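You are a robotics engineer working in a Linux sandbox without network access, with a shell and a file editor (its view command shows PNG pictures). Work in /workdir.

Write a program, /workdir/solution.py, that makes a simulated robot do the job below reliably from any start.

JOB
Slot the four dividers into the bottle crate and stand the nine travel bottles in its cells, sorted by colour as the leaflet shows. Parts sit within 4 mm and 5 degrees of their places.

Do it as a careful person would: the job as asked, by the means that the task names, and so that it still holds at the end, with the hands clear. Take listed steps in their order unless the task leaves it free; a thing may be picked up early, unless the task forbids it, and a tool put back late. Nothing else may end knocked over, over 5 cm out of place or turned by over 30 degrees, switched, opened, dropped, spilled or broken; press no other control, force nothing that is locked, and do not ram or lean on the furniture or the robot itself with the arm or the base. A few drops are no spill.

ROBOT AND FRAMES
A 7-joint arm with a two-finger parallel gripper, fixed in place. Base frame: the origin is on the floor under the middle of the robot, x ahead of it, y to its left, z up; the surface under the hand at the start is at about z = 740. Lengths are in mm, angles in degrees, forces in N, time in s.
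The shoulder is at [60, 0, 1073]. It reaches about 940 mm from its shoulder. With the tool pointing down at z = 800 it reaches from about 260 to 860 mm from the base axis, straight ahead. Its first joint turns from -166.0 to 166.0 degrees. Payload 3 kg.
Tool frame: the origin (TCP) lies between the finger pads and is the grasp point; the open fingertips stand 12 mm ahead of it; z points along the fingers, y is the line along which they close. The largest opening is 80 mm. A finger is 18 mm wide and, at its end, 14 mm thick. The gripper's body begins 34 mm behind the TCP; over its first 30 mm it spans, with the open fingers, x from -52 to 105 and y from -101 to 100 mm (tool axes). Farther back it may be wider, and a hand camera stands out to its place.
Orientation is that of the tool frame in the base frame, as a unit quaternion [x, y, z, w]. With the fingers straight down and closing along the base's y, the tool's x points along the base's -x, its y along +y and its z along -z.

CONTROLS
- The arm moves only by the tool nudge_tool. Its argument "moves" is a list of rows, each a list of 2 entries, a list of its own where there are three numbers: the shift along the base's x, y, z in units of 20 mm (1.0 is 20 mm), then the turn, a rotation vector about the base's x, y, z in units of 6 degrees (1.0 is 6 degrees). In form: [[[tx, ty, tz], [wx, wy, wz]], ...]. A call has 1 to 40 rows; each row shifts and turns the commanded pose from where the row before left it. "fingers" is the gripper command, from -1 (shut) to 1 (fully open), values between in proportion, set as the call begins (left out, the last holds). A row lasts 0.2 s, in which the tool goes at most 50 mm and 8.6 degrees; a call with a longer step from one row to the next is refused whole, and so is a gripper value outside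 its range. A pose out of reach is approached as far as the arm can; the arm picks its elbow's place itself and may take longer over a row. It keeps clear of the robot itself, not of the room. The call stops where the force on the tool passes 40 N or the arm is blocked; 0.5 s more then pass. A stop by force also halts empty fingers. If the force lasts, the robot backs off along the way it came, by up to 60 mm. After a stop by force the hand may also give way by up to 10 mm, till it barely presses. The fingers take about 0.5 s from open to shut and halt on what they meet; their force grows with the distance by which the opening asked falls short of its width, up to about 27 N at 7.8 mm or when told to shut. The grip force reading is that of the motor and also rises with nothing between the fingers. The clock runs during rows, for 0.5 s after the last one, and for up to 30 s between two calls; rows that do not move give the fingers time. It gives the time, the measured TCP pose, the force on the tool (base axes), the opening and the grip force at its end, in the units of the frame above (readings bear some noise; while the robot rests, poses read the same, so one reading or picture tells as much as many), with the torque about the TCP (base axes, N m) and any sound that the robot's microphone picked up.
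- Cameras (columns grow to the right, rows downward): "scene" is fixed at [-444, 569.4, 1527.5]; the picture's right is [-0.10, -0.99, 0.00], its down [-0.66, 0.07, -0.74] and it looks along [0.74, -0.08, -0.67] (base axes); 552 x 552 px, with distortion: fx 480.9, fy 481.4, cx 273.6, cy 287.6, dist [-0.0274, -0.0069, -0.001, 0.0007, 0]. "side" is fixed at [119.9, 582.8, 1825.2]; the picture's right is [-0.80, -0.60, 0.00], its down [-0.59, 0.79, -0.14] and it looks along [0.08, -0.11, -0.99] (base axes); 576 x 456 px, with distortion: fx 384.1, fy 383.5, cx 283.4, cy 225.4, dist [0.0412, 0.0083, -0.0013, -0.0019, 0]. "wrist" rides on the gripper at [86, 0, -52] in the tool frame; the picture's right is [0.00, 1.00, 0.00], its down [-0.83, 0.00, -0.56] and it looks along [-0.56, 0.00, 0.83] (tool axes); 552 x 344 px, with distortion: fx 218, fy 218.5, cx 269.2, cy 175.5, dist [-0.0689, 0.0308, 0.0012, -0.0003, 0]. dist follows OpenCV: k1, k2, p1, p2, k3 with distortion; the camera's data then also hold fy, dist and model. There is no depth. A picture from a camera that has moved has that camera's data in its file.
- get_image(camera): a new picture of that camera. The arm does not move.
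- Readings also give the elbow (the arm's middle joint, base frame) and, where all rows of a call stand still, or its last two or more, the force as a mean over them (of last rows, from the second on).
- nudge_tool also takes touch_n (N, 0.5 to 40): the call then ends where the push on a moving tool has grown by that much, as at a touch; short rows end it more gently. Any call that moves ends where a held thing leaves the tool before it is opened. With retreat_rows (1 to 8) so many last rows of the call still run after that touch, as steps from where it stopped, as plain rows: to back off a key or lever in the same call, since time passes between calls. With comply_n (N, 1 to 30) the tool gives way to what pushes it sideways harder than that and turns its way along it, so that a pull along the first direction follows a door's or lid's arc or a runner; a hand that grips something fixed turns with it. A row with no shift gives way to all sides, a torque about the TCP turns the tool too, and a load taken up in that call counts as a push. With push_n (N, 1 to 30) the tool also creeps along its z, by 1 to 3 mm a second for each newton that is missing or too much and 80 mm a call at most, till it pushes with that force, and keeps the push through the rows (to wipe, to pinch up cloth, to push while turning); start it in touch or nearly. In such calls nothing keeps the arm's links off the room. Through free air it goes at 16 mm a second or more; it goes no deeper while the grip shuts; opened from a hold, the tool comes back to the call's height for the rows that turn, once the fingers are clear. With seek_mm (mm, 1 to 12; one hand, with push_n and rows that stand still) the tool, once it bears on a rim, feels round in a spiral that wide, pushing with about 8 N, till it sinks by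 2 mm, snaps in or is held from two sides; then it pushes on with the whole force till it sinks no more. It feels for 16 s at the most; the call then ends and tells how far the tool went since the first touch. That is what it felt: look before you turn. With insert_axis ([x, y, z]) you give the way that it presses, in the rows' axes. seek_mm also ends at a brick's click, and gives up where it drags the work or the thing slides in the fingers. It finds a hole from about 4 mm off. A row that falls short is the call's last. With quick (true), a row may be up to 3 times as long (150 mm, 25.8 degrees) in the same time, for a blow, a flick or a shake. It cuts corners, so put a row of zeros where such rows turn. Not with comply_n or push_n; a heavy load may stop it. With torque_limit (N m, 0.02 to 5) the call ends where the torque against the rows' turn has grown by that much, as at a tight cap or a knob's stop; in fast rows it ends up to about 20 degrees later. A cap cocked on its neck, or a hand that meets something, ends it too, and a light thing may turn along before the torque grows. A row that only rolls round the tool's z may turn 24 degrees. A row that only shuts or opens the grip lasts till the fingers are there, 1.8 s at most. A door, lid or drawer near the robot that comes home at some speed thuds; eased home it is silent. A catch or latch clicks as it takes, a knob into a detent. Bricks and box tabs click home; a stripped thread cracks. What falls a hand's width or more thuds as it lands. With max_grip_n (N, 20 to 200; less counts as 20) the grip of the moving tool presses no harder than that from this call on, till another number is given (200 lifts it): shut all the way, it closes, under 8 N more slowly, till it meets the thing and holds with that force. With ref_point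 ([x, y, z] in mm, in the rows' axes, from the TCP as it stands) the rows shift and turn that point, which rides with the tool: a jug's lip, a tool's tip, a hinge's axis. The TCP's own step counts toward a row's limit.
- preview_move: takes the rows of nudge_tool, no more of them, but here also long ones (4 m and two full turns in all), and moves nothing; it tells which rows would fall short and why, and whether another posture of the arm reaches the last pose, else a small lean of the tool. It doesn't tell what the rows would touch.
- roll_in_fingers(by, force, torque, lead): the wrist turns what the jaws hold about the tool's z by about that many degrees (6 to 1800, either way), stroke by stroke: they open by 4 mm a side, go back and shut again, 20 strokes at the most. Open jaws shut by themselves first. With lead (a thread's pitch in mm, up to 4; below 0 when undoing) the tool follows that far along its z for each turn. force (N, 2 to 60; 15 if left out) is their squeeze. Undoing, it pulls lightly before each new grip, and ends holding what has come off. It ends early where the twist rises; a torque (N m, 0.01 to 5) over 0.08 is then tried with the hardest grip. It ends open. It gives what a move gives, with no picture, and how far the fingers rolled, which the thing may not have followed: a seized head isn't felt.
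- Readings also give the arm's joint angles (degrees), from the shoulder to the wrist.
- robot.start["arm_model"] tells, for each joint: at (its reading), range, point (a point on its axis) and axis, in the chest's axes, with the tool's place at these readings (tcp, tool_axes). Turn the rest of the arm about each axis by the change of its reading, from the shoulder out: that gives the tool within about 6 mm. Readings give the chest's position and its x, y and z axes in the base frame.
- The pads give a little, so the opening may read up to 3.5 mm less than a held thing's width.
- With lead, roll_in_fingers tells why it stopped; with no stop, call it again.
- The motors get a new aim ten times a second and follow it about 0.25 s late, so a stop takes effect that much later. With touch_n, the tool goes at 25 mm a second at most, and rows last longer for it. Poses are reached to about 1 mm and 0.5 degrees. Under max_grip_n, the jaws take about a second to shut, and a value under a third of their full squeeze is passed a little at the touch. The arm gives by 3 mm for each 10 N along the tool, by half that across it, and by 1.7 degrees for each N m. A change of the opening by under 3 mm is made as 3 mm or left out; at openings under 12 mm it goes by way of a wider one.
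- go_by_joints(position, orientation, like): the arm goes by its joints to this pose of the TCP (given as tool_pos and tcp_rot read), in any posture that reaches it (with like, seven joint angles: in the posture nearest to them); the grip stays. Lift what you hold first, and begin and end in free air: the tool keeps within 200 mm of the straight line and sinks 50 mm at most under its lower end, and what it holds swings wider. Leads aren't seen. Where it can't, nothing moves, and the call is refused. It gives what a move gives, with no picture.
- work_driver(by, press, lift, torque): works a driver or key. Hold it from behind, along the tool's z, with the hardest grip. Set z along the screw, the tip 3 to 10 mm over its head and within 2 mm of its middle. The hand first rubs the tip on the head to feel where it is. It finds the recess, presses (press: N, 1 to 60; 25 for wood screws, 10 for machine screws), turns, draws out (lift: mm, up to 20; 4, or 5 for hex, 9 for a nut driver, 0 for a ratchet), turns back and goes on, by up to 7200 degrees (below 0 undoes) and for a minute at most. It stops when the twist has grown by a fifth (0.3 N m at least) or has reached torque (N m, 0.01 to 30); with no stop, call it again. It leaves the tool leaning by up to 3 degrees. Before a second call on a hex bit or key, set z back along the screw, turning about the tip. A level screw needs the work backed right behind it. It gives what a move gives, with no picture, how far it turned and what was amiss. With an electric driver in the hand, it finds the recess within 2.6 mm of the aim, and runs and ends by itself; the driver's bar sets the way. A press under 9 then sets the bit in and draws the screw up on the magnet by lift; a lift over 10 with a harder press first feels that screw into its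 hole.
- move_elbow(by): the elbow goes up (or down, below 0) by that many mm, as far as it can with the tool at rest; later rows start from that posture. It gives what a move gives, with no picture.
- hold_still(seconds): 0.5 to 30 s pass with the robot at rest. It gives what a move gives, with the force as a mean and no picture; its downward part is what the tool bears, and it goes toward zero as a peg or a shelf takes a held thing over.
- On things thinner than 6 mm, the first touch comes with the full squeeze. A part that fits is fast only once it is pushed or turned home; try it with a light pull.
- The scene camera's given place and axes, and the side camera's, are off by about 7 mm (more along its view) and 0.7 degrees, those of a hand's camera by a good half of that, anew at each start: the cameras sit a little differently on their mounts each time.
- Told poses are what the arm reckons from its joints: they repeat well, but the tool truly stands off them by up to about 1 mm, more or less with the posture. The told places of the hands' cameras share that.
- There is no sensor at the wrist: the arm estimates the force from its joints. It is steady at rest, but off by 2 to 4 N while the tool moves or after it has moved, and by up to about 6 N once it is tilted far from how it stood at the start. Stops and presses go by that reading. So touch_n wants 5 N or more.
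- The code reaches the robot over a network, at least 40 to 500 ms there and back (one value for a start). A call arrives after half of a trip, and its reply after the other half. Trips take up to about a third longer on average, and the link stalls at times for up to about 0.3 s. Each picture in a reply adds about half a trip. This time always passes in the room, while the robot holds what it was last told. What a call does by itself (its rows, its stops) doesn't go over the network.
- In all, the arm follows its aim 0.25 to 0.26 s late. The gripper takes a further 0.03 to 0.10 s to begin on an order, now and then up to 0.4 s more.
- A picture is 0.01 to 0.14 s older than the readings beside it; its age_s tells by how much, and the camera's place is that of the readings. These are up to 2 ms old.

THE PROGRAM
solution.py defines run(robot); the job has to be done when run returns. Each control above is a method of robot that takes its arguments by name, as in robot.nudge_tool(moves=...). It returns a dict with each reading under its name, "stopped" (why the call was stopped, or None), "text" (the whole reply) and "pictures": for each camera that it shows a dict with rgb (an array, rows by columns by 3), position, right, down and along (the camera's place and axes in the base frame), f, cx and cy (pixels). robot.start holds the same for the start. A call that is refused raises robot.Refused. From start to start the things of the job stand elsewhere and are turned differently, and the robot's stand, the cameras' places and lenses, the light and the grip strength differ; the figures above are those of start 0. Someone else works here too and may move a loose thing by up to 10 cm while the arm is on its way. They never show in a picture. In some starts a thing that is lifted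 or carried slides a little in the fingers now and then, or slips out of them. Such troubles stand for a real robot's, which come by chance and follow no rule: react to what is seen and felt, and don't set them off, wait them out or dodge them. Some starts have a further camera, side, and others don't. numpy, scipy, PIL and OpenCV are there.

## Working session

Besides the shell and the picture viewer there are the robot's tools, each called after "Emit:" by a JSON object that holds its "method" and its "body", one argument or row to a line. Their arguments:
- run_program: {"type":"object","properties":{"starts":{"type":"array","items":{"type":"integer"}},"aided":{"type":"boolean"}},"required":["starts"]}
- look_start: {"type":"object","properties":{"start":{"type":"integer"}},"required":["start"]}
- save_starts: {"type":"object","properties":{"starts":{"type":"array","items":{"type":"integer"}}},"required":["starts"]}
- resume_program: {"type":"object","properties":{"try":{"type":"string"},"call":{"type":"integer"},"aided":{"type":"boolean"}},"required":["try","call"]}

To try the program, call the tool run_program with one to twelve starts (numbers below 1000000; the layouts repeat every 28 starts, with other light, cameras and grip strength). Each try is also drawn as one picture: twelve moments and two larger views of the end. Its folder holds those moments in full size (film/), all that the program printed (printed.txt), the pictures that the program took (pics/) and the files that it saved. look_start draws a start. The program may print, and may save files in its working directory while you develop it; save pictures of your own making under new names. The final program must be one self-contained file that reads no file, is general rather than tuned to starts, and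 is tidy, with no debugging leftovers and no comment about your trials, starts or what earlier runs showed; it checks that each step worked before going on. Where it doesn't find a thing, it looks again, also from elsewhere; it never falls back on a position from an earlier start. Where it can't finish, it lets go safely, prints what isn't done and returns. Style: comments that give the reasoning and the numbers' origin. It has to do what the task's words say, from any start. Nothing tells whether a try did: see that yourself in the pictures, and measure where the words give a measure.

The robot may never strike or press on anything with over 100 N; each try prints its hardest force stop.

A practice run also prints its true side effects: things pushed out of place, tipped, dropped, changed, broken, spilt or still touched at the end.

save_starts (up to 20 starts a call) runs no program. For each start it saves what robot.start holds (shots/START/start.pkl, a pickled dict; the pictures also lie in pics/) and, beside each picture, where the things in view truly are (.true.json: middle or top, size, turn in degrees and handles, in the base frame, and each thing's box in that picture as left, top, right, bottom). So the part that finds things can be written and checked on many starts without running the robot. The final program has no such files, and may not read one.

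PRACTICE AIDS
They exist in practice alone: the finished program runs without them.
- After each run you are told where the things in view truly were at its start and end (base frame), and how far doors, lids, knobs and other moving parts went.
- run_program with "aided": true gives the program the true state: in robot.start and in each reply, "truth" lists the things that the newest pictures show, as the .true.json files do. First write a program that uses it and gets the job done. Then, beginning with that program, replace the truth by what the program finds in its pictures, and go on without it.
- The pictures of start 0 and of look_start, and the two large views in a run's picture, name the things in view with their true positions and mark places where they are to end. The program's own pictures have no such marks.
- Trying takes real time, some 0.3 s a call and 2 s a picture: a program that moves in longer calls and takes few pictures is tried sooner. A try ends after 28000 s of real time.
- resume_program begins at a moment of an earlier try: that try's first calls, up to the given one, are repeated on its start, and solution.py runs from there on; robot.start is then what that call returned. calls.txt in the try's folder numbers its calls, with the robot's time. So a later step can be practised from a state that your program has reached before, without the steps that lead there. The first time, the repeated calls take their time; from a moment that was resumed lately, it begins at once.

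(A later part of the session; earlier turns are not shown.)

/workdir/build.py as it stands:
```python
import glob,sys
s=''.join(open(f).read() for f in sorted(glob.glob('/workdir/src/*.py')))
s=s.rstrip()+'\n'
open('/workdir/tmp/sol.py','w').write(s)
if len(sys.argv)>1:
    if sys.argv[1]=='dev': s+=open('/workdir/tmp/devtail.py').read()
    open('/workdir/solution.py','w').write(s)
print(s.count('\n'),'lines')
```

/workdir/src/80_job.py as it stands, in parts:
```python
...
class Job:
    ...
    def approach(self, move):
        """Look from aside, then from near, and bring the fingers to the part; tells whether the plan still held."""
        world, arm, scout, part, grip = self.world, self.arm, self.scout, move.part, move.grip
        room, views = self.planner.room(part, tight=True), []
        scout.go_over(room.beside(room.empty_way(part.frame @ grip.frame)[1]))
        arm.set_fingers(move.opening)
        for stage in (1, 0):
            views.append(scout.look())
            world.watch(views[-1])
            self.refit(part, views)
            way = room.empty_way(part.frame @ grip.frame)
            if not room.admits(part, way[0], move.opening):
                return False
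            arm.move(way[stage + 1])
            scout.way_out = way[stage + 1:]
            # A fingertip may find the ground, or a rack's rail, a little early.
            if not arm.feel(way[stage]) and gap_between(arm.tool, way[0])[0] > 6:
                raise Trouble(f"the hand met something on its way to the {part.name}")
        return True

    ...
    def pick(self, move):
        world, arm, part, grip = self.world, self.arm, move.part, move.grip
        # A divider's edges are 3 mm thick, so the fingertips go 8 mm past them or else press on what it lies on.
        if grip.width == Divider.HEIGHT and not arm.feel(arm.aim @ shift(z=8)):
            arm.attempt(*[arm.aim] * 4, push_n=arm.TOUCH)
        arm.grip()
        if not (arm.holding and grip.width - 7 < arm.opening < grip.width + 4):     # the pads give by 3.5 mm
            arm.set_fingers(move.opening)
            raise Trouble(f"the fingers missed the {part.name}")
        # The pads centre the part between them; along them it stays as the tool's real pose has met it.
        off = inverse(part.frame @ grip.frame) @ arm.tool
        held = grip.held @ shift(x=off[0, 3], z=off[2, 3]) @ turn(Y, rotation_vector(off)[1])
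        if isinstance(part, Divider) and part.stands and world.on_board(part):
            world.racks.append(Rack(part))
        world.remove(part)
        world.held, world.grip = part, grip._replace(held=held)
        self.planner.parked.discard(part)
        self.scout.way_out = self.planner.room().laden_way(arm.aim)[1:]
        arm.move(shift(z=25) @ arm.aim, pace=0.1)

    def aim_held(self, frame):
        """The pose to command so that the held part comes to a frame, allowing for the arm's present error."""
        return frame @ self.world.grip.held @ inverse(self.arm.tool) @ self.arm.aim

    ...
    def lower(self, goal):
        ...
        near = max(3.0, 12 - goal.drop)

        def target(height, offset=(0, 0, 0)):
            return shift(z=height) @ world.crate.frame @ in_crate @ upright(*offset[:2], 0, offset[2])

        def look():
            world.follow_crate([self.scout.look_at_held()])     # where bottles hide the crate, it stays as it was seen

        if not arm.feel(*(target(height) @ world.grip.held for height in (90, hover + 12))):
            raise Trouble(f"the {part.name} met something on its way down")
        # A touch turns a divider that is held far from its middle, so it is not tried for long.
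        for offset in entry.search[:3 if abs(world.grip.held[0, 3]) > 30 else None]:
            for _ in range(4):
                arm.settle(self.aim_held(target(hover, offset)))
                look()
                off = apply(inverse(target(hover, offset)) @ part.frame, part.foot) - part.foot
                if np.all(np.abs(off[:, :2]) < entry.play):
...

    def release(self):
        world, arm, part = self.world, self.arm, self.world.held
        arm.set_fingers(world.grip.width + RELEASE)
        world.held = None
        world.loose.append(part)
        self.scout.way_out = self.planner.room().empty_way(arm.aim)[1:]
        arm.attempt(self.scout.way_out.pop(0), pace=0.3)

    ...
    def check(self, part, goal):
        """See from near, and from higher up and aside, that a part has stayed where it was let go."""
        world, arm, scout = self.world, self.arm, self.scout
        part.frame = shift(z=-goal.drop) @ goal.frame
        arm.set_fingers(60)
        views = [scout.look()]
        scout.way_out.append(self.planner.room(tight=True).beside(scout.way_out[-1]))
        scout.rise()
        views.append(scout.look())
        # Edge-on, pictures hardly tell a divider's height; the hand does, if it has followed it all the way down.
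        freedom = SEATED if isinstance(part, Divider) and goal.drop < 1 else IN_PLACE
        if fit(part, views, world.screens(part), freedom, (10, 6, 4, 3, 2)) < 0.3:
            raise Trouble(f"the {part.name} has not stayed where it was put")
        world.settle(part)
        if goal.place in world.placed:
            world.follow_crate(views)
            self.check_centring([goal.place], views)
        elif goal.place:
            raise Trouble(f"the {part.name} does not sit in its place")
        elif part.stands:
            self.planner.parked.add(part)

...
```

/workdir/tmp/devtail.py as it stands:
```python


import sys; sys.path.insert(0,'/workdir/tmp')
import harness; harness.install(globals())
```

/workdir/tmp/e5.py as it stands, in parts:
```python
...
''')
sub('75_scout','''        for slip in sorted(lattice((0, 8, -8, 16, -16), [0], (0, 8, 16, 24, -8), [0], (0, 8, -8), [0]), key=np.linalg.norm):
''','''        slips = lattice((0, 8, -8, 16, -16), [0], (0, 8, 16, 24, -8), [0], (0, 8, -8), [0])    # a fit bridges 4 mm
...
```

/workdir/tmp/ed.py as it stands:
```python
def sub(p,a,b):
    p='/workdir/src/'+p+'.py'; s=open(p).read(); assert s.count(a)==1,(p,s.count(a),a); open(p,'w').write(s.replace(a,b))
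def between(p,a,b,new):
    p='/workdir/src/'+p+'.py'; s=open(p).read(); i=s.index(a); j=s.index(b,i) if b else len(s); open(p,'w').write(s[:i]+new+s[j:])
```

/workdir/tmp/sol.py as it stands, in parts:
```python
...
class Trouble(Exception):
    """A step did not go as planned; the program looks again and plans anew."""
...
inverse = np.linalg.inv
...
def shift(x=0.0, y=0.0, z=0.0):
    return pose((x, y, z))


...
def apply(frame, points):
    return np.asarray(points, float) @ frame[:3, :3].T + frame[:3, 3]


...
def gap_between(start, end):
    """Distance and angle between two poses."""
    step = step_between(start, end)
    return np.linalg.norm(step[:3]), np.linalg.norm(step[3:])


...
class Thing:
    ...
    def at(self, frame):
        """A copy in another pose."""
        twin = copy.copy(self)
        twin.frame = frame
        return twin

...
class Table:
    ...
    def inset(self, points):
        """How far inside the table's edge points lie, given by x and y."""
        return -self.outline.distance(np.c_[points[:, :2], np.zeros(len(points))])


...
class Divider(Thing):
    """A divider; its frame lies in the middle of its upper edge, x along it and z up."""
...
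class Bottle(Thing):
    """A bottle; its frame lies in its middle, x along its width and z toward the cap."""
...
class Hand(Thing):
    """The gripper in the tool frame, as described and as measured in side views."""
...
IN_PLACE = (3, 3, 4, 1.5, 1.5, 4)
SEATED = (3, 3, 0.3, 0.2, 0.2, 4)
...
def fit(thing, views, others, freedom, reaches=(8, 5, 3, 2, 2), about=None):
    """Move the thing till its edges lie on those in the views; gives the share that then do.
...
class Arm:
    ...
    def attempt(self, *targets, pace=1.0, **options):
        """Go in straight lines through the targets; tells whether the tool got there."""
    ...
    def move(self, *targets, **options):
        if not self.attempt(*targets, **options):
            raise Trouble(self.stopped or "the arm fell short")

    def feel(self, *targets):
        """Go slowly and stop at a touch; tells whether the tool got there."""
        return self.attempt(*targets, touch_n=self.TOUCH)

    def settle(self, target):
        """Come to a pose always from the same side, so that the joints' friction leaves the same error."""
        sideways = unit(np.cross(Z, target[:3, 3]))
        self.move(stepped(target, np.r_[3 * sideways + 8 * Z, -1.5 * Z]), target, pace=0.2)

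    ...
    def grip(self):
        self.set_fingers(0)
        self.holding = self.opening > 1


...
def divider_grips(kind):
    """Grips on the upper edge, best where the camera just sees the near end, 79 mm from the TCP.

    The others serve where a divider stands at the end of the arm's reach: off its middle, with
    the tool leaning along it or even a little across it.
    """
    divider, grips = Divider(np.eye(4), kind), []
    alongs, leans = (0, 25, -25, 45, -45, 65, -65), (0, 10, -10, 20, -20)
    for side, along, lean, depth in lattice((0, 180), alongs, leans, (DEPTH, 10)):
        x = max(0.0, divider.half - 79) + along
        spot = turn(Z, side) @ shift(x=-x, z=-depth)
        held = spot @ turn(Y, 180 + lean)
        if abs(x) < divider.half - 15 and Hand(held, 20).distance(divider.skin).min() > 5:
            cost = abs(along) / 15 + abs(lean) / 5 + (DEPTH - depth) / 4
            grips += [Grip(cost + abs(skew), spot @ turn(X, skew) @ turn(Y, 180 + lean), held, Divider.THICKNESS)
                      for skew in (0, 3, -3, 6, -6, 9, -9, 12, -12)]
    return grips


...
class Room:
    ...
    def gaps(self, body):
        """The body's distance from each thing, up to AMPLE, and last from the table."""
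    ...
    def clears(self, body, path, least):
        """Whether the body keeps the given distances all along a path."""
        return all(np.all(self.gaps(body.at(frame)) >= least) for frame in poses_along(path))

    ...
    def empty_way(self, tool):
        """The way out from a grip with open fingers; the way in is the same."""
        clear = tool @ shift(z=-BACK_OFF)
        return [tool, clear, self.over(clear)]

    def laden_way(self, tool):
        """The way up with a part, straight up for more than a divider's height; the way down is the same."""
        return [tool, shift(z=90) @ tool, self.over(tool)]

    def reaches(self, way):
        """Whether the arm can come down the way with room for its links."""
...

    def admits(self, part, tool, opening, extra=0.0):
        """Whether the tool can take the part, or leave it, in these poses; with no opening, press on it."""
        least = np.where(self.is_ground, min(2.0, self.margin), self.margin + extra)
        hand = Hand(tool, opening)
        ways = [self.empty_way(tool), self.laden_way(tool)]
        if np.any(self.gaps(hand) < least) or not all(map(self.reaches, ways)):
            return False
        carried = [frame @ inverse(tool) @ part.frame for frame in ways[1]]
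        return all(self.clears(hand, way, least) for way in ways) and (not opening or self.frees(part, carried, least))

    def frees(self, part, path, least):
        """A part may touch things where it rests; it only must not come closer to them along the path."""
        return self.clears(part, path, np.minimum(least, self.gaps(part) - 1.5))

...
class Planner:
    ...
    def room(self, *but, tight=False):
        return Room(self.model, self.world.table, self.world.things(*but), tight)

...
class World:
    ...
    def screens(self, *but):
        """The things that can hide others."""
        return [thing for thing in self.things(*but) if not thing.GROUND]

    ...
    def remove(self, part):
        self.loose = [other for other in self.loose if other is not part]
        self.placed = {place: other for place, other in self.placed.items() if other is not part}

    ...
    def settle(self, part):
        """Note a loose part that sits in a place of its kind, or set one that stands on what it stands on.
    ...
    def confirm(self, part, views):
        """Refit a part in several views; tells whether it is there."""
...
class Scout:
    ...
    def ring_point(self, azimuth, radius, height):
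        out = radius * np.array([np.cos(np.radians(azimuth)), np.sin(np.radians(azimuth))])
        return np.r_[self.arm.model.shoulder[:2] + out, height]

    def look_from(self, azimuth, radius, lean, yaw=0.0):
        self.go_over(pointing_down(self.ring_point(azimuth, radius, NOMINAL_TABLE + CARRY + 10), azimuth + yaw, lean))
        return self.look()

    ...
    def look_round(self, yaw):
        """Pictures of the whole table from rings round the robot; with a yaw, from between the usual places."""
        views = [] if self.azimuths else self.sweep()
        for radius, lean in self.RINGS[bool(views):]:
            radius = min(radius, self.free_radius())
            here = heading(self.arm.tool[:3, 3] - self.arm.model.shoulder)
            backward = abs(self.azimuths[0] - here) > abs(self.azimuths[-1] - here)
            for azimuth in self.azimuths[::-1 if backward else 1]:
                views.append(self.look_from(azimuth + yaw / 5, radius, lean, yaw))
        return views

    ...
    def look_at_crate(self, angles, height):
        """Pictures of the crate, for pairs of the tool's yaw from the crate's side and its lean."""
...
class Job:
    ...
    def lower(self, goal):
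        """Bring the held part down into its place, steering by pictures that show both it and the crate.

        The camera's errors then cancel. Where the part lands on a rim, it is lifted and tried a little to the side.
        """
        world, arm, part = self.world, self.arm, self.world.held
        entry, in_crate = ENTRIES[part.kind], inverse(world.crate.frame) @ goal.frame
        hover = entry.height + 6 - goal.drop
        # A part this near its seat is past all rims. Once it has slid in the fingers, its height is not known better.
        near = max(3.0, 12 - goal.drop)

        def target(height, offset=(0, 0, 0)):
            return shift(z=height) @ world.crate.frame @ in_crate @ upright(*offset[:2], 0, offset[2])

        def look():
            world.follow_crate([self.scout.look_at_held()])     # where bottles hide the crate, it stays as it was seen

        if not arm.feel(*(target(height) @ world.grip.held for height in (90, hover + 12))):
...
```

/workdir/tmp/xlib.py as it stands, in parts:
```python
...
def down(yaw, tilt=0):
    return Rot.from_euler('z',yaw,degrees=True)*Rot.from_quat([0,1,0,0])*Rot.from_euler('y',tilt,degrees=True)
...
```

```bash
cd /workdir/tmp && cat > e6.py <<'E'
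from ed import *
# A
sub('80_job','''        if grip.width == Divider.HEIGHT and not arm.feel(arm.aim @ shift(z=8)):
            arm.attempt(*[arm.aim] * 4, push_n=arm.TOUCH)
''','''        pressed = grip.width == Divider.HEIGHT and not arm.feel(arm.aim @ shift(z=8))
        if pressed:
            arm.attempt(*[arm.aim] * 4, push_n=arm.TOUCH)
''')
sub('80_job','''        arm.move(shift(z=25) @ arm.aim, pace=0.1)
''','''        arm.attempt(shift(z=25) @ arm.aim, pace=0.1)
        if arm.stopped:
            raise Trouble(arm.stopped)
        if pressed:     # the commanded pose has crept; in free air it is the measured one again
            arm.aim = arm.tool
''')
# B
sub('75_scout','''                views.append(self.look_from(azimuth + yaw / 5, radius, lean, yaw))
''','''                spot = self.ring_point(azimuth + yaw / 5, radius, 0)
                if not self.world.held or self.world.table.inset(spot[None])[0] > Bottle.HALF * 2:
                    views.append(self.look_from(azimuth + yaw / 5, radius, lean, yaw))
''')
sub('75_scout','''        """Pictures of the whole table from rings round the robot; with a yaw, from between the usual places."""
''','''        """Pictures of the whole table from rings round the robot; with a yaw, from between the usual places.

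        A held part stays over the table, by a bottle's length inside its edge.
        """
''')
# C
between('80_job','''        if not arm.feel(*(target(height) @ world.grip.held for height in (90, hover + 12))):''','    def release(self)','''        def foot_off(frame):
            return apply(inverse(frame) @ part.frame, part.foot) - part.foot

        if not arm.feel(*(target(height) @ world.grip.held for height in (90, hover + 12))):
            raise Trouble(f"the {part.name} met something on its way down")
        # A touch turns a divider that is held far from its middle, so it is not tried for long.
        for offset in entry.search[:3 if abs(world.grip.held[0, 3]) > 30 else None]:
            for _ in range(4):
                arm.settle(self.aim_held(target(hover, offset)))
                look()
                if np.all(np.abs(foot_off(target(hover, offset))[:, :2]) < entry.play):
                    break
            seat = self.aim_held(target(0, offset))
            arm.feel(seat)
            if isinstance(part, Bottle) and gap_between(arm.tool, seat)[0] < near:
                return
            # A part that has slid down in the fingers is home before the hand is, and a
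            # divider with one end on the rim swings in them with too little force to be felt.
            look()
            heights = foot_off(target(0))[:, 2]
            if heights.max() < near:
                return
            arm.move(shift(z=hover + 4 - heights.min()) @ arm.aim, pace=0.3)
        raise Trouble(f"the {part.name} did not go down into its place")

''')
# D
sub('80_job','''        # Edge-on, pictures hardly tell a divider's height; the hand does, if it has followed it all the way down.
        freedom = SEATED if isinstance(part, Divider) and goal.drop < 1 else IN_PLACE
        if fit(part, views, world.screens(part), freedom, (10, 6, 4, 3, 2)) < 0.3:
            raise Trouble(f"the {part.name} has not stayed where it was put")
''','''        # Edge-on, pictures hardly tell a divider's height and tilt, so in the crate it is also looked at face-on.
        slotted = goal.place and isinstance(part, Divider)
        if slotted:
            views += scout.look_at_crate([(0 if part.kind == "long" else 90, 0)], 230)
        share = fit(part, views, world.screens(part), IN_PLACE, (10, 6, 4, 3, 2))
        if share < 0.3 or slotted and not world.confirm(part.at(part.frame), views[-1:]):
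            world.remove(part)
            raise Trouble(f"the {part.name} has not stayed where it was put")
''')
# E
sub('80_job','''            if not room.admits(part, way[0], move.opening):
                return False
''','''            # From aside a part is placed only to some 5 mm, so the last stretch is judged from near.
            if not (room.passes(way[1:], move.opening) if stage else room.admits(part, way[0], move.opening)):
                return False
''')
between('60_plan','    def admits(self','    def frees(','''    def passes(self, way, opening):
        """Whether the empty hand can come down the way."""
        return self.reaches(way) and self.clears(Hand(way[0], opening), way, self.margin)

    def admits(self, part, tool, opening, extra=0.0):
        """Whether the tool can take the part, or leave it, in these poses; with no opening, press on it."""
        least = np.where(self.is_ground, min(2.0, self.margin), self.margin + extra)
        hand = Hand(tool, opening)
        ways = [self.empty_way(tool), self.laden_way(tool)]
        if np.any(self.gaps(hand) < least) or not all(map(self.reaches, ways)):
            return False
        carried = [frame @ inverse(tool) @ part.frame for frame in ways[1]]
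        return all(self.clears(hand, way, least) for way in ways) and (not opening or self.frees(part, carried, least))

''')
sub('60_plan','for skew in (0, 3, -3, 6, -6, 9, -9, 12, -12)]','for skew in (0, 3, -3, 6, -6, 9, -9, 12, -12, 15, -15)]')
E
python3 e6.py && cd .. && python3 build.py && sed -n '/def check(self/,/def put/p' src/80_job.py
```

```text
2405 lines
    def check(self, part, goal):
        """See from near, and from higher up and aside, that a part has stayed where it was let go."""
        world, arm, scout = self.world, self.arm, self.scout
        part.frame = shift(z=-goal.drop) @ goal.frame
        arm.set_fingers(60)
        views = [scout.look()]
        scout.way_out.append(self.planner.room(tight=True).beside(scout.way_out[-1]))
        scout.rise()
        views.append(scout.look())
        # Edge-on, pictures hardly tell a divider's height and tilt, so in the crate it is also looked at face-on.
        slotted = goal.place and isinstance(part, Divider)
        if slotted:
            views += scout.look_at_crate([(0 if part.kind == "long" else 90, 0)], 230)
        share = fit(part, views, world.screens(part), IN_PLACE, (10, 6, 4, 3, 2))
        if share < 0.3 or slotted and not world.confirm(part.at(part.frame), views[-1:]):
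            world.remove(part)
            raise Trouble(f"the {part.name} has not stayed where it was put")
        world.settle(part)
        if goal.place in world.placed:
            world.follow_crate(views)
            self.check_centring([goal.place], views)
        elif goal.place:
            raise Trouble(f"the {part.name} does not sit in its place")
        elif part.stands:
            self.planner.parked.add(part)

    def put(self, goal):
```

```bash
cd /workdir/tmp && python3 - <<'E'
from ed import *
sub('80_job','''views[-1:]):
            world.remove(part)
''','''views[-1:]):
''')
sub('80_job','near = max(3.0, 12 - goal.drop)','near = max(4.0, 12 - goal.drop)')
E
cd .. && echo "dict(which=(),f=[0.5],low=0)" > tmp/INJECT && cat tmp/INJECT.off && python3 build.py dev
```

```text
dict(which=[1,3,5,7],f=[0,0.1,0.25,0.5,0.75,0.9,1.0],low=110)
2408 lines
```

Emit:
{"method": "run_program", "body": {
  "starts": [445,473,423,441,431,432],
  "aided": true
}}

```text
start 445: the program ran to its end; ended at 699 s after 443 calls; force stops 0; side effects: none; picture: runs/028_start445/film.png
truly, at the start (base frame, mm): long divider middle [159.0, 849.0, 783.0], turned -22.0 degrees; short divider middle [111.0, 732.0, 783.0], turned -22.0 degrees; long divider middle [172.0, 776.0, 783.0], turned -22.0 degrees; short divider middle [125.0, 659.0, 783.0], turned -22.0 degrees; pink travel bottle middle [530.0, 294.0, 814.0], turned -40.0 degrees; pink travel bottle middle [383.0, 287.0, 814.0], turned -178.0 degrees; pink travel bottle middle [734.0, 395.0, 765.0], turned 46.0 degrees; teal travel bottle middle [595.0, 504.0, 758.0], turned -45.0 degrees; teal travel bottle middle [593.0, 206.0, 814.0], turned 4.0 degrees; teal travel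 bottle middle [464.0, 267.0, 814.0], turned -130.0 degrees; orange travel bottle middle [515.0, 164.0, 814.0], turned 43.0 degrees; orange travel bottle middle [626.0, 368.0, 814.0], turned 67.0 degrees; orange travel bottle middle [504.0, 369.0, 814.0], turned -64.0 degrees; parts board middle [530.0, 293.0, 744.0], turned -46.0 degrees; bottle crate middle [322.0, 491.0, 767.0], turned -45.0 degrees
truly, at the end (base frame, mm): long divider middle [309.0, 475.0, 784.0], turned -45.0 degrees; short divider middle [345.0, 468.0, 784.0], turned -135.0 degrees; long divider middle [338.0, 503.0, 784.0], turned 135.0 degrees; short divider middle [302.0, 511.0, 784.0], turned -135.0 degrees; pink travel bottle middle [530.0, 294.0, 814.0], turned -39.0 degrees; pink travel bottle middle [383.0, 287.0, 814.0], turned -178.0 degrees; pink travel bottle middle [734.0, 395.0, 765.0], turned 46.0 degrees; teal travel bottle middle [501.0, 540.0, 806.0], turned 52.0 degrees; teal travel bottle middle [592.0, 206.0, 814.0], turned 4.0 degrees; teal travel bottle middle [464.0, 267.0, 814.0], turned -130.0 degrees; orange travel bottle middle [515.0, 163.0, 814.0], turned 43.0 degrees; orange travel bottle middle [626.0, 368.0, 814.0], turned 67.0 degrees; orange travel bottle middle [504.0, 369.0, 814.0], turned -64.0 degrees; parts board middle [530.0, 293.0, 744.0], turned -46.0 degrees

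start 473: the program ran to its end; ended at 690 s after 355 calls; force stops 0; side effects: none; picture: runs/028_start473/film.png
truly, at the start (base frame, mm): long divider middle [159.0, 849.0, 783.0], turned -22.0 degrees; short divider middle [111.0, 732.0, 783.0], turned -22.0 degrees; long divider middle [172.0, 776.0, 783.0], turned -22.0 degrees; short divider middle [125.0, 659.0, 783.0], turned -22.0 degrees; pink travel bottle middle [530.0, 294.0, 814.0], turned -40.0 degrees; pink travel bottle middle [383.0, 287.0, 814.0], turned -178.0 degrees; pink travel bottle middle [734.0, 395.0, 765.0], turned 46.0 degrees; teal travel bottle middle [595.0, 504.0, 758.0], turned -45.0 degrees; teal travel bottle middle [593.0, 206.0, 814.0], turned 4.0 degrees; teal travel bottle middle [464.0, 267.0, 814.0], turned -130.0 degrees; orange travel bottle middle [515.0, 164.0, 814.0], turned 43.0 degrees; orange travel bottle middle [626.0, 368.0, 814.0], turned 67.0 degrees; orange travel bottle middle [504.0, 369.0, 814.0], turned -64.0 degrees; bottle crate middle [322.0, 491.0, 767.0], turned -45.0 degrees
truly, at the end (base frame, mm): long divider middle [307.0, 478.0, 784.0], turned -45.0 degrees; short divider middle [343.0, 470.0, 784.0], turned -135.0 degrees; long divider middle [336.0, 506.0, 784.0], turned 135.0 degrees; short divider middle [300.0, 513.0, 784.0], turned -135.0 degrees; pink travel bottle middle [531.0, 293.0, 814.0], turned -40.0 degrees; pink travel bottle middle [383.0, 287.0, 814.0], turned -178.0 degrees; pink travel bottle middle [734.0, 395.0, 765.0], turned 46.0 degrees; teal travel bottle middle [501.0, 540.0, 806.0], turned 51.0 degrees; teal travel bottle middle [593.0, 206.0, 814.0], turned 4.0 degrees; teal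 travel bottle middle [464.0, 267.0, 814.0], turned -130.0 degrees; orange travel bottle middle [515.0, 163.0, 814.0], turned 43.0 degrees; orange travel bottle middle [626.0, 367.0, 814.0], turned 67.0 degrees; orange travel bottle middle [504.0, 369.0, 814.0], turned -64.0 degrees; parts board middle [530.0, 293.0, 744.0], turned -46.0 degrees

start 423: the program ran to its end; ended at 527 s after 314 calls; force stops 0; side effects: none; picture: runs/028_start423/film.png
truly, at the start (base frame, mm): long divider middle [193.0, 841.0, 783.0], turned -69.0 degrees; short divider middle [75.0, 796.0, 783.0], turned -69.0 degrees; long divider middle [150.0, 781.0, 783.0], turned -69.0 degrees; short divider middle [32.0, 736.0, 783.0], turned -69.0 degrees; pink travel bottle middle [506.0, 383.0, 814.0], turned -148.0 degrees; pink travel bottle middle [279.0, 411.0, 755.0], turned 69.0 degrees; pink travel bottle middle [616.0, 489.0, 806.0], turned -40.0 degrees; teal travel bottle middle [506.0, 468.0, 814.0], turned 89.0 degrees; teal travel bottle middle [609.0, 325.0, 814.0], turned -90.0 degrees; teal travel bottle middle [468.0, 314.0, 814.0], turned 114.0 degrees; orange travel bottle middle [510.0, 246.0, 814.0], turned 61.0 degrees; orange travel bottle middle [588.0, 412.0, 814.0], turned -56.0 degrees; orange travel bottle middle [376.0, 450.0, 797.0], turned -135.0 degrees; parts board middle [521.0, 349.0, 744.0], turned -47.0 degrees; bottle crate middle [322.0, 562.0, 767.0], turned -45.0 degrees
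truly, at the end (base frame, mm): long divider middle [307.0, 549.0, 784.0], turned -45.0 degrees; short divider middle [343.0, 541.0, 784.0], turned -135.0 degrees; long divider middle [336.0, 577.0, 784.0], turned -45.0 degrees; short divider middle [300.0, 584.0, 784.0], turned -135.0 degrees; pink travel bottle middle [506.0, 383.0, 814.0], turned -148.0 degrees; pink travel bottle middle [422.0, 721.0, 806.0], turned -73.0 degrees; pink travel bottle middle [616.0, 489.0, 806.0], turned -40.0 degrees; teal travel bottle middle [506.0, 468.0, 814.0], turned 89.0 degrees; teal travel bottle middle [609.0, 325.0, 814.0], turned -90.0 degrees; teal travel bottle middle [469.0, 314.0, 814.0], turned 114.0 degrees; orange travel bottle middle [510.0, 246.0, 814.0], turned 61.0 degrees; orange travel bottle middle [588.0, 412.0, 814.0], turned -56.0 degrees; orange travel bottle middle [520.0, 621.0, 806.0], turned 98.0 degrees; parts board middle [521.0, 349.0, 744.0], turned -47.0 degrees

start 441: the program ran to its end; ended at 632 s after 354 calls; force stops 0; side effects: none; picture: runs/028_start441/film.png
truly, at the start (base frame, mm): long divider middle [182.0, 823.0, 783.0], turned -29.0 degrees; short divider middle [119.0, 713.0, 783.0], turned -29.0 degrees; long divider middle [186.0, 749.0, 783.0], turned -29.0 degrees; short divider middle [124.0, 639.0, 783.0], turned -29.0 degrees; pink travel bottle middle [528.0, 232.0, 814.0], turned 48.0 degrees; pink travel bottle middle [428.0, 254.0, 814.0], turned -108.0 degrees; pink travel bottle middle [703.0, 252.0, 814.0], turned 23.0 degrees; teal travel bottle middle [633.0, 452.0, 755.0], turned 136.0 degrees; teal travel bottle middle [647.0, 202.0, 814.0], turned 42.0 degrees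; teal travel bottle middle [490.0, 169.0, 814.0], turned -45.0 degrees; orange travel bottle middle [555.0, 110.0, 814.0], turned -44.0 degrees; orange travel bottle middle [581.0, 297.0, 814.0], turned -169.0 degrees; orange travel bottle middle [476.0, 323.0, 814.0], turned 171.0 degrees; bottle crate middle [357.0, 456.0, 767.0], turned -45.0 degrees; parts board middle [152.0, 730.0, 751.0], turned -29.0 degrees
truly, at the end (base frame, mm): long divider middle [343.0, 442.0, 784.0], turned 135.0 degrees; short divider middle [378.0, 434.0, 784.0], turned -135.0 degrees; long divider middle [371.0, 470.0, 784.0], turned 135.0 degrees; short divider middle [335.0, 477.0, 784.0], turned -135.0 degrees; pink travel bottle middle [528.0, 232.0, 814.0], turned 48.0 degrees; pink travel bottle middle [428.0, 254.0, 814.0], turned -108.0 degrees; pink travel bottle middle [703.0, 252.0, 814.0], turned 23.0 degrees; teal travel bottle middle [620.0, 460.0, 806.0], turned -141.0 degrees; teal travel bottle middle [647.0, 202.0, 814.0], turned 42.0 degrees; teal travel bottle middle [490.0, 169.0, 814.0], turned -45.0 degrees; orange travel bottle middle [555.0, 110.0, 814.0], turned -44.0 degrees; orange travel bottle middle [581.0, 297.0, 814.0], turned -169.0 degrees; orange travel bottle middle [476.0, 323.0, 814.0], turned 171.0 degrees; parts board middle [552.0, 237.0, 744.0], turned -42.0 degrees

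start 431: the program ran to its end; ended at 562 s after 281 calls; force stops 0; side effects: none; picture: runs/028_start431/film.png
truly, at the start (base frame, mm): long divider middle [818.0, -79.0, 783.0], turned -148.0 degrees; short divider middle [751.0, 28.0, 783.0], turned -148.0 degrees; long divider middle [751.0, -48.0, 783.0], turned -148.0 degrees; short divider middle [684.0, 59.0, 783.0], turned -148.0 degrees; pink travel bottle middle [296.0, -487.0, 814.0], turned -155.0 degrees; pink travel bottle middle [304.0, -344.0, 814.0], turned 150.0 degrees; pink travel bottle middle [301.0, -595.0, 814.0], turned 51.0 degrees; teal travel bottle middle [397.0, -471.0, 814.0], turned -139.0 degrees; teal travel bottle middle [208.0, -532.0, 814.0], turned -143.0 degrees; teal travel bottle middle [235.0, -449.0, 814.0], turned -97.0 degrees; orange travel bottle middle [171.0, -416.0, 814.0], turned -34.0 degrees; orange travel bottle middle [335.0, -534.0, 814.0], turned -144.0 degrees; orange travel bottle middle [331.0, -407.0, 814.0], turned -144.0 degrees; bottle crate middle [491.0, -251.0, 767.0], turned -135.0 degrees; parts board middle [750.0, -9.0, 751.0], turned -148.0 degrees
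truly, at the end (base frame, mm): long divider middle [505.0, -266.0, 784.0], turned 45.0 degrees; short divider middle [751.0, 28.0, 783.0], turned -148.0 degrees; long divider middle [574.0, -88.0, 741.0], turned 137.0 degrees; short divider middle [684.0, 60.0, 783.0], turned -148.0 degrees; pink travel bottle middle [296.0, -487.0, 814.0], turned -155.0 degrees; pink travel bottle middle [304.0, -344.0, 814.0], turned 150.0 degrees; pink travel bottle middle [301.0, -595.0, 814.0], turned 51.0 degrees; teal travel bottle middle [397.0, -471.0, 814.0], turned -139.0 degrees; teal travel bottle middle [208.0, -532.0, 814.0], turned -143.0 degrees; teal travel bottle middle [235.0, -449.0, 814.0], turned -97.0 degrees; orange travel bottle middle [171.0, -416.0, 814.0], turned -34.0 degrees; orange travel bottle middle [335.0, -534.0, 814.0], turned -144.0 degrees; orange travel bottle middle [331.0, -407.0, 814.0], turned -144.0 degrees; parts board middle [269.0, -470.0, 744.0], turned -135.0 degrees

start 432: the program ran to its end; ended at 491 s after 348 calls; force stops 0; side effects: none; picture: runs/028_start432/film.png
truly, at the start (base frame, mm): long divider middle [506.0, 527.0, 783.0], turned -84.0 degrees; short divider middle [381.0, 513.0, 783.0], turned -84.0 degrees; long divider middle [449.0, 480.0, 783.0], turned -84.0 degrees; short divider middle [323.0, 467.0, 783.0], turned -84.0 degrees; pink travel bottle middle [362.0, -84.0, 814.0], turned -89.0 degrees; pink travel bottle middle [296.0, 41.0, 814.0], turned 140.0 degrees; pink travel bottle middle [581.0, -146.0, 806.0], turned 112.0 degrees; teal travel bottle middle [522.0, 47.0, 814.0], turned 161.0 degrees; teal travel bottle middle [454.0, -136.0, 814.0], turned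 -124.0 degrees; teal travel bottle middle [309.0, -77.0, 814.0], turned -93.0 degrees; orange travel bottle middle [309.0, -165.0, 814.0], turned -92.0 degrees; orange travel bottle middle [515.0, -33.0, 814.0], turned 119.0 degrees; orange travel bottle middle [389.0, 40.0, 814.0], turned -75.0 degrees; bottle crate middle [425.0, 220.0, 767.0], turned -90.0 degrees; parts board middle [401.0, -77.0, 744.0], turned -90.0 degrees; leaflet middle [789.0, 286.0, 873.0], turned -80.0 degrees
truly, at the end (base frame, mm): long divider middle [405.0, 220.0, 784.0], turned -90.0 degrees; short divider middle [425.0, 190.0, 784.0], turned 180.0 degrees; long divider middle [445.0, 220.0, 784.0], turned -90.0 degrees; short divider middle [424.0, 251.0, 784.0], turned -180.0 degrees; pink travel bottle middle [362.0, -84.0, 814.0], turned -89.0 degrees; pink travel bottle middle [296.0, 41.0, 814.0], turned 140.0 degrees; pink travel bottle middle [581.0, -146.0, 806.0], turned 112.0 degrees; teal travel bottle middle [522.0, 47.0, 814.0], turned 161.0 degrees; teal travel bottle middle [454.0, -136.0, 814.0], turned -124.0 degrees; teal travel bottle middle [309.0, -77.0, 814.0], turned -93.0 degrees; orange travel bottle middle [309.0, -165.0, 814.0], turned -92.0 degrees; orange travel bottle middle [515.0, -33.0, 814.0], turned 119.0 degrees; orange travel bottle middle [389.0, 40.0, 814.0], turned -75.0 degrees
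```

```bash
cd /workdir && ls runs | tail -20 && python3 tmp/sm.py 028 2>&1 | head -120
```

```text
024_start313
025_start339
025_start344
025_start353
025_start356
025_start357
026_start395
026_start400
026_start403
026_start412
026_start414
026_start417
027_start403
027_start417
028_start423
028_start431
028_start432
028_start441
028_start445
028_start473
028_start423 <v17 p91o45> o*(t44) p*(t90) l1 
     c119[the long divider has not stayed where it was put.] <v48> l-1 
     c174[the long divider has not stayed where it was put.] <v68> s1 
     c231[the short divider has not stayed where it was put.] <v89> s-1 ! 
     c288[the short divider has not stayed where it was put.] <v110> 
     c314[Not in place: pink bottle, pink bottle, pink bottle, teal bottle, teal] END 294s 
028_start431 <v17> l1 
     c79[the long divider has not stayed where it was put.] <v40> l-1 !!go 
     c118[SLIP.] <v54 long88> l~(t87) ! <v68 long88> NOMOVE <v80 long88> NOMOVE <v92 long88> NOMOVE <v104 long87> NOMOVE <v116 long88> 
     c281[Not in place: long divider, short divider, short divider, pink bottle,] END 406s 
028_start432 <v23> l1 
     c92[the long divider has not stayed where it was put.] <v52> l-1 
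     c164[the long divider has not stayed where it was put.] <v80> s1 
     c236[the short divider has not stayed where it was put.] <v108> s-1 
     c310[the short divider has not stayed where it was put.] <v137> 
     c348[Not in place: pink bottle, pink bottle, pink bottle, teal bottle, teal] END 304s 
028_start441 <v20 t90> t_(t90) t*(t90) ! l1 slid(c122 -1,7,r-0,-0) 
     c131[the long divider has not stayed where it was put.] <v54> l-1 
     c192[the long divider has not stayed where it was put.] <v77> s1 
     c259[the short divider has not stayed where it was put.] <v103> s-1 
     c322[the short divider has not stayed where it was put.] <v127> 
     c354[Not in place: pink bottle, pink bottle, pink bottle, teal bottle, teal] END 348s 
028_start445 <v20 p92t89> t_(t88) t*(t90) l1 
     c122[the long divider has not stayed where it was put.] <v53 p92> l-1 
     c183[the long divider has not stayed where it was put.] <v76 p92> s1 
     c246[the short divider has not stayed where it was put.] <v100 p91> s-1 
     c290!! stopped in row 3: the held thing left the tool [] 
     c290[SLIP.] <v117 p92> s-1 
     c326[the short divider GONE.] <v133 p92short91> s_E(t90) ! s-1(t89) 
     c411[the short divider has not stayed where it was put.] <v161 p92> 
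     c443[Not in place: pink bottle, pink bottle, pink bottle, teal bottle, teal] END 421s 
028_start473 <v20 p91t88> t_(t88) t*(t90) l1 
     c128[the long divider has not stayed where it was put.] <v55 p91> l-1 ! 
     c193[the long divider has not stayed where it was put.] <v80 p91> s1 
     c256[the short divider has not stayed where it was put.] <v104 p91> s-1 
     c323[the short divider has not stayed where it was put.] <v130 p91> 
     c355[Not in place: pink bottle, pink bottle, pink bottle, teal bottle, teal] END 375s 
```

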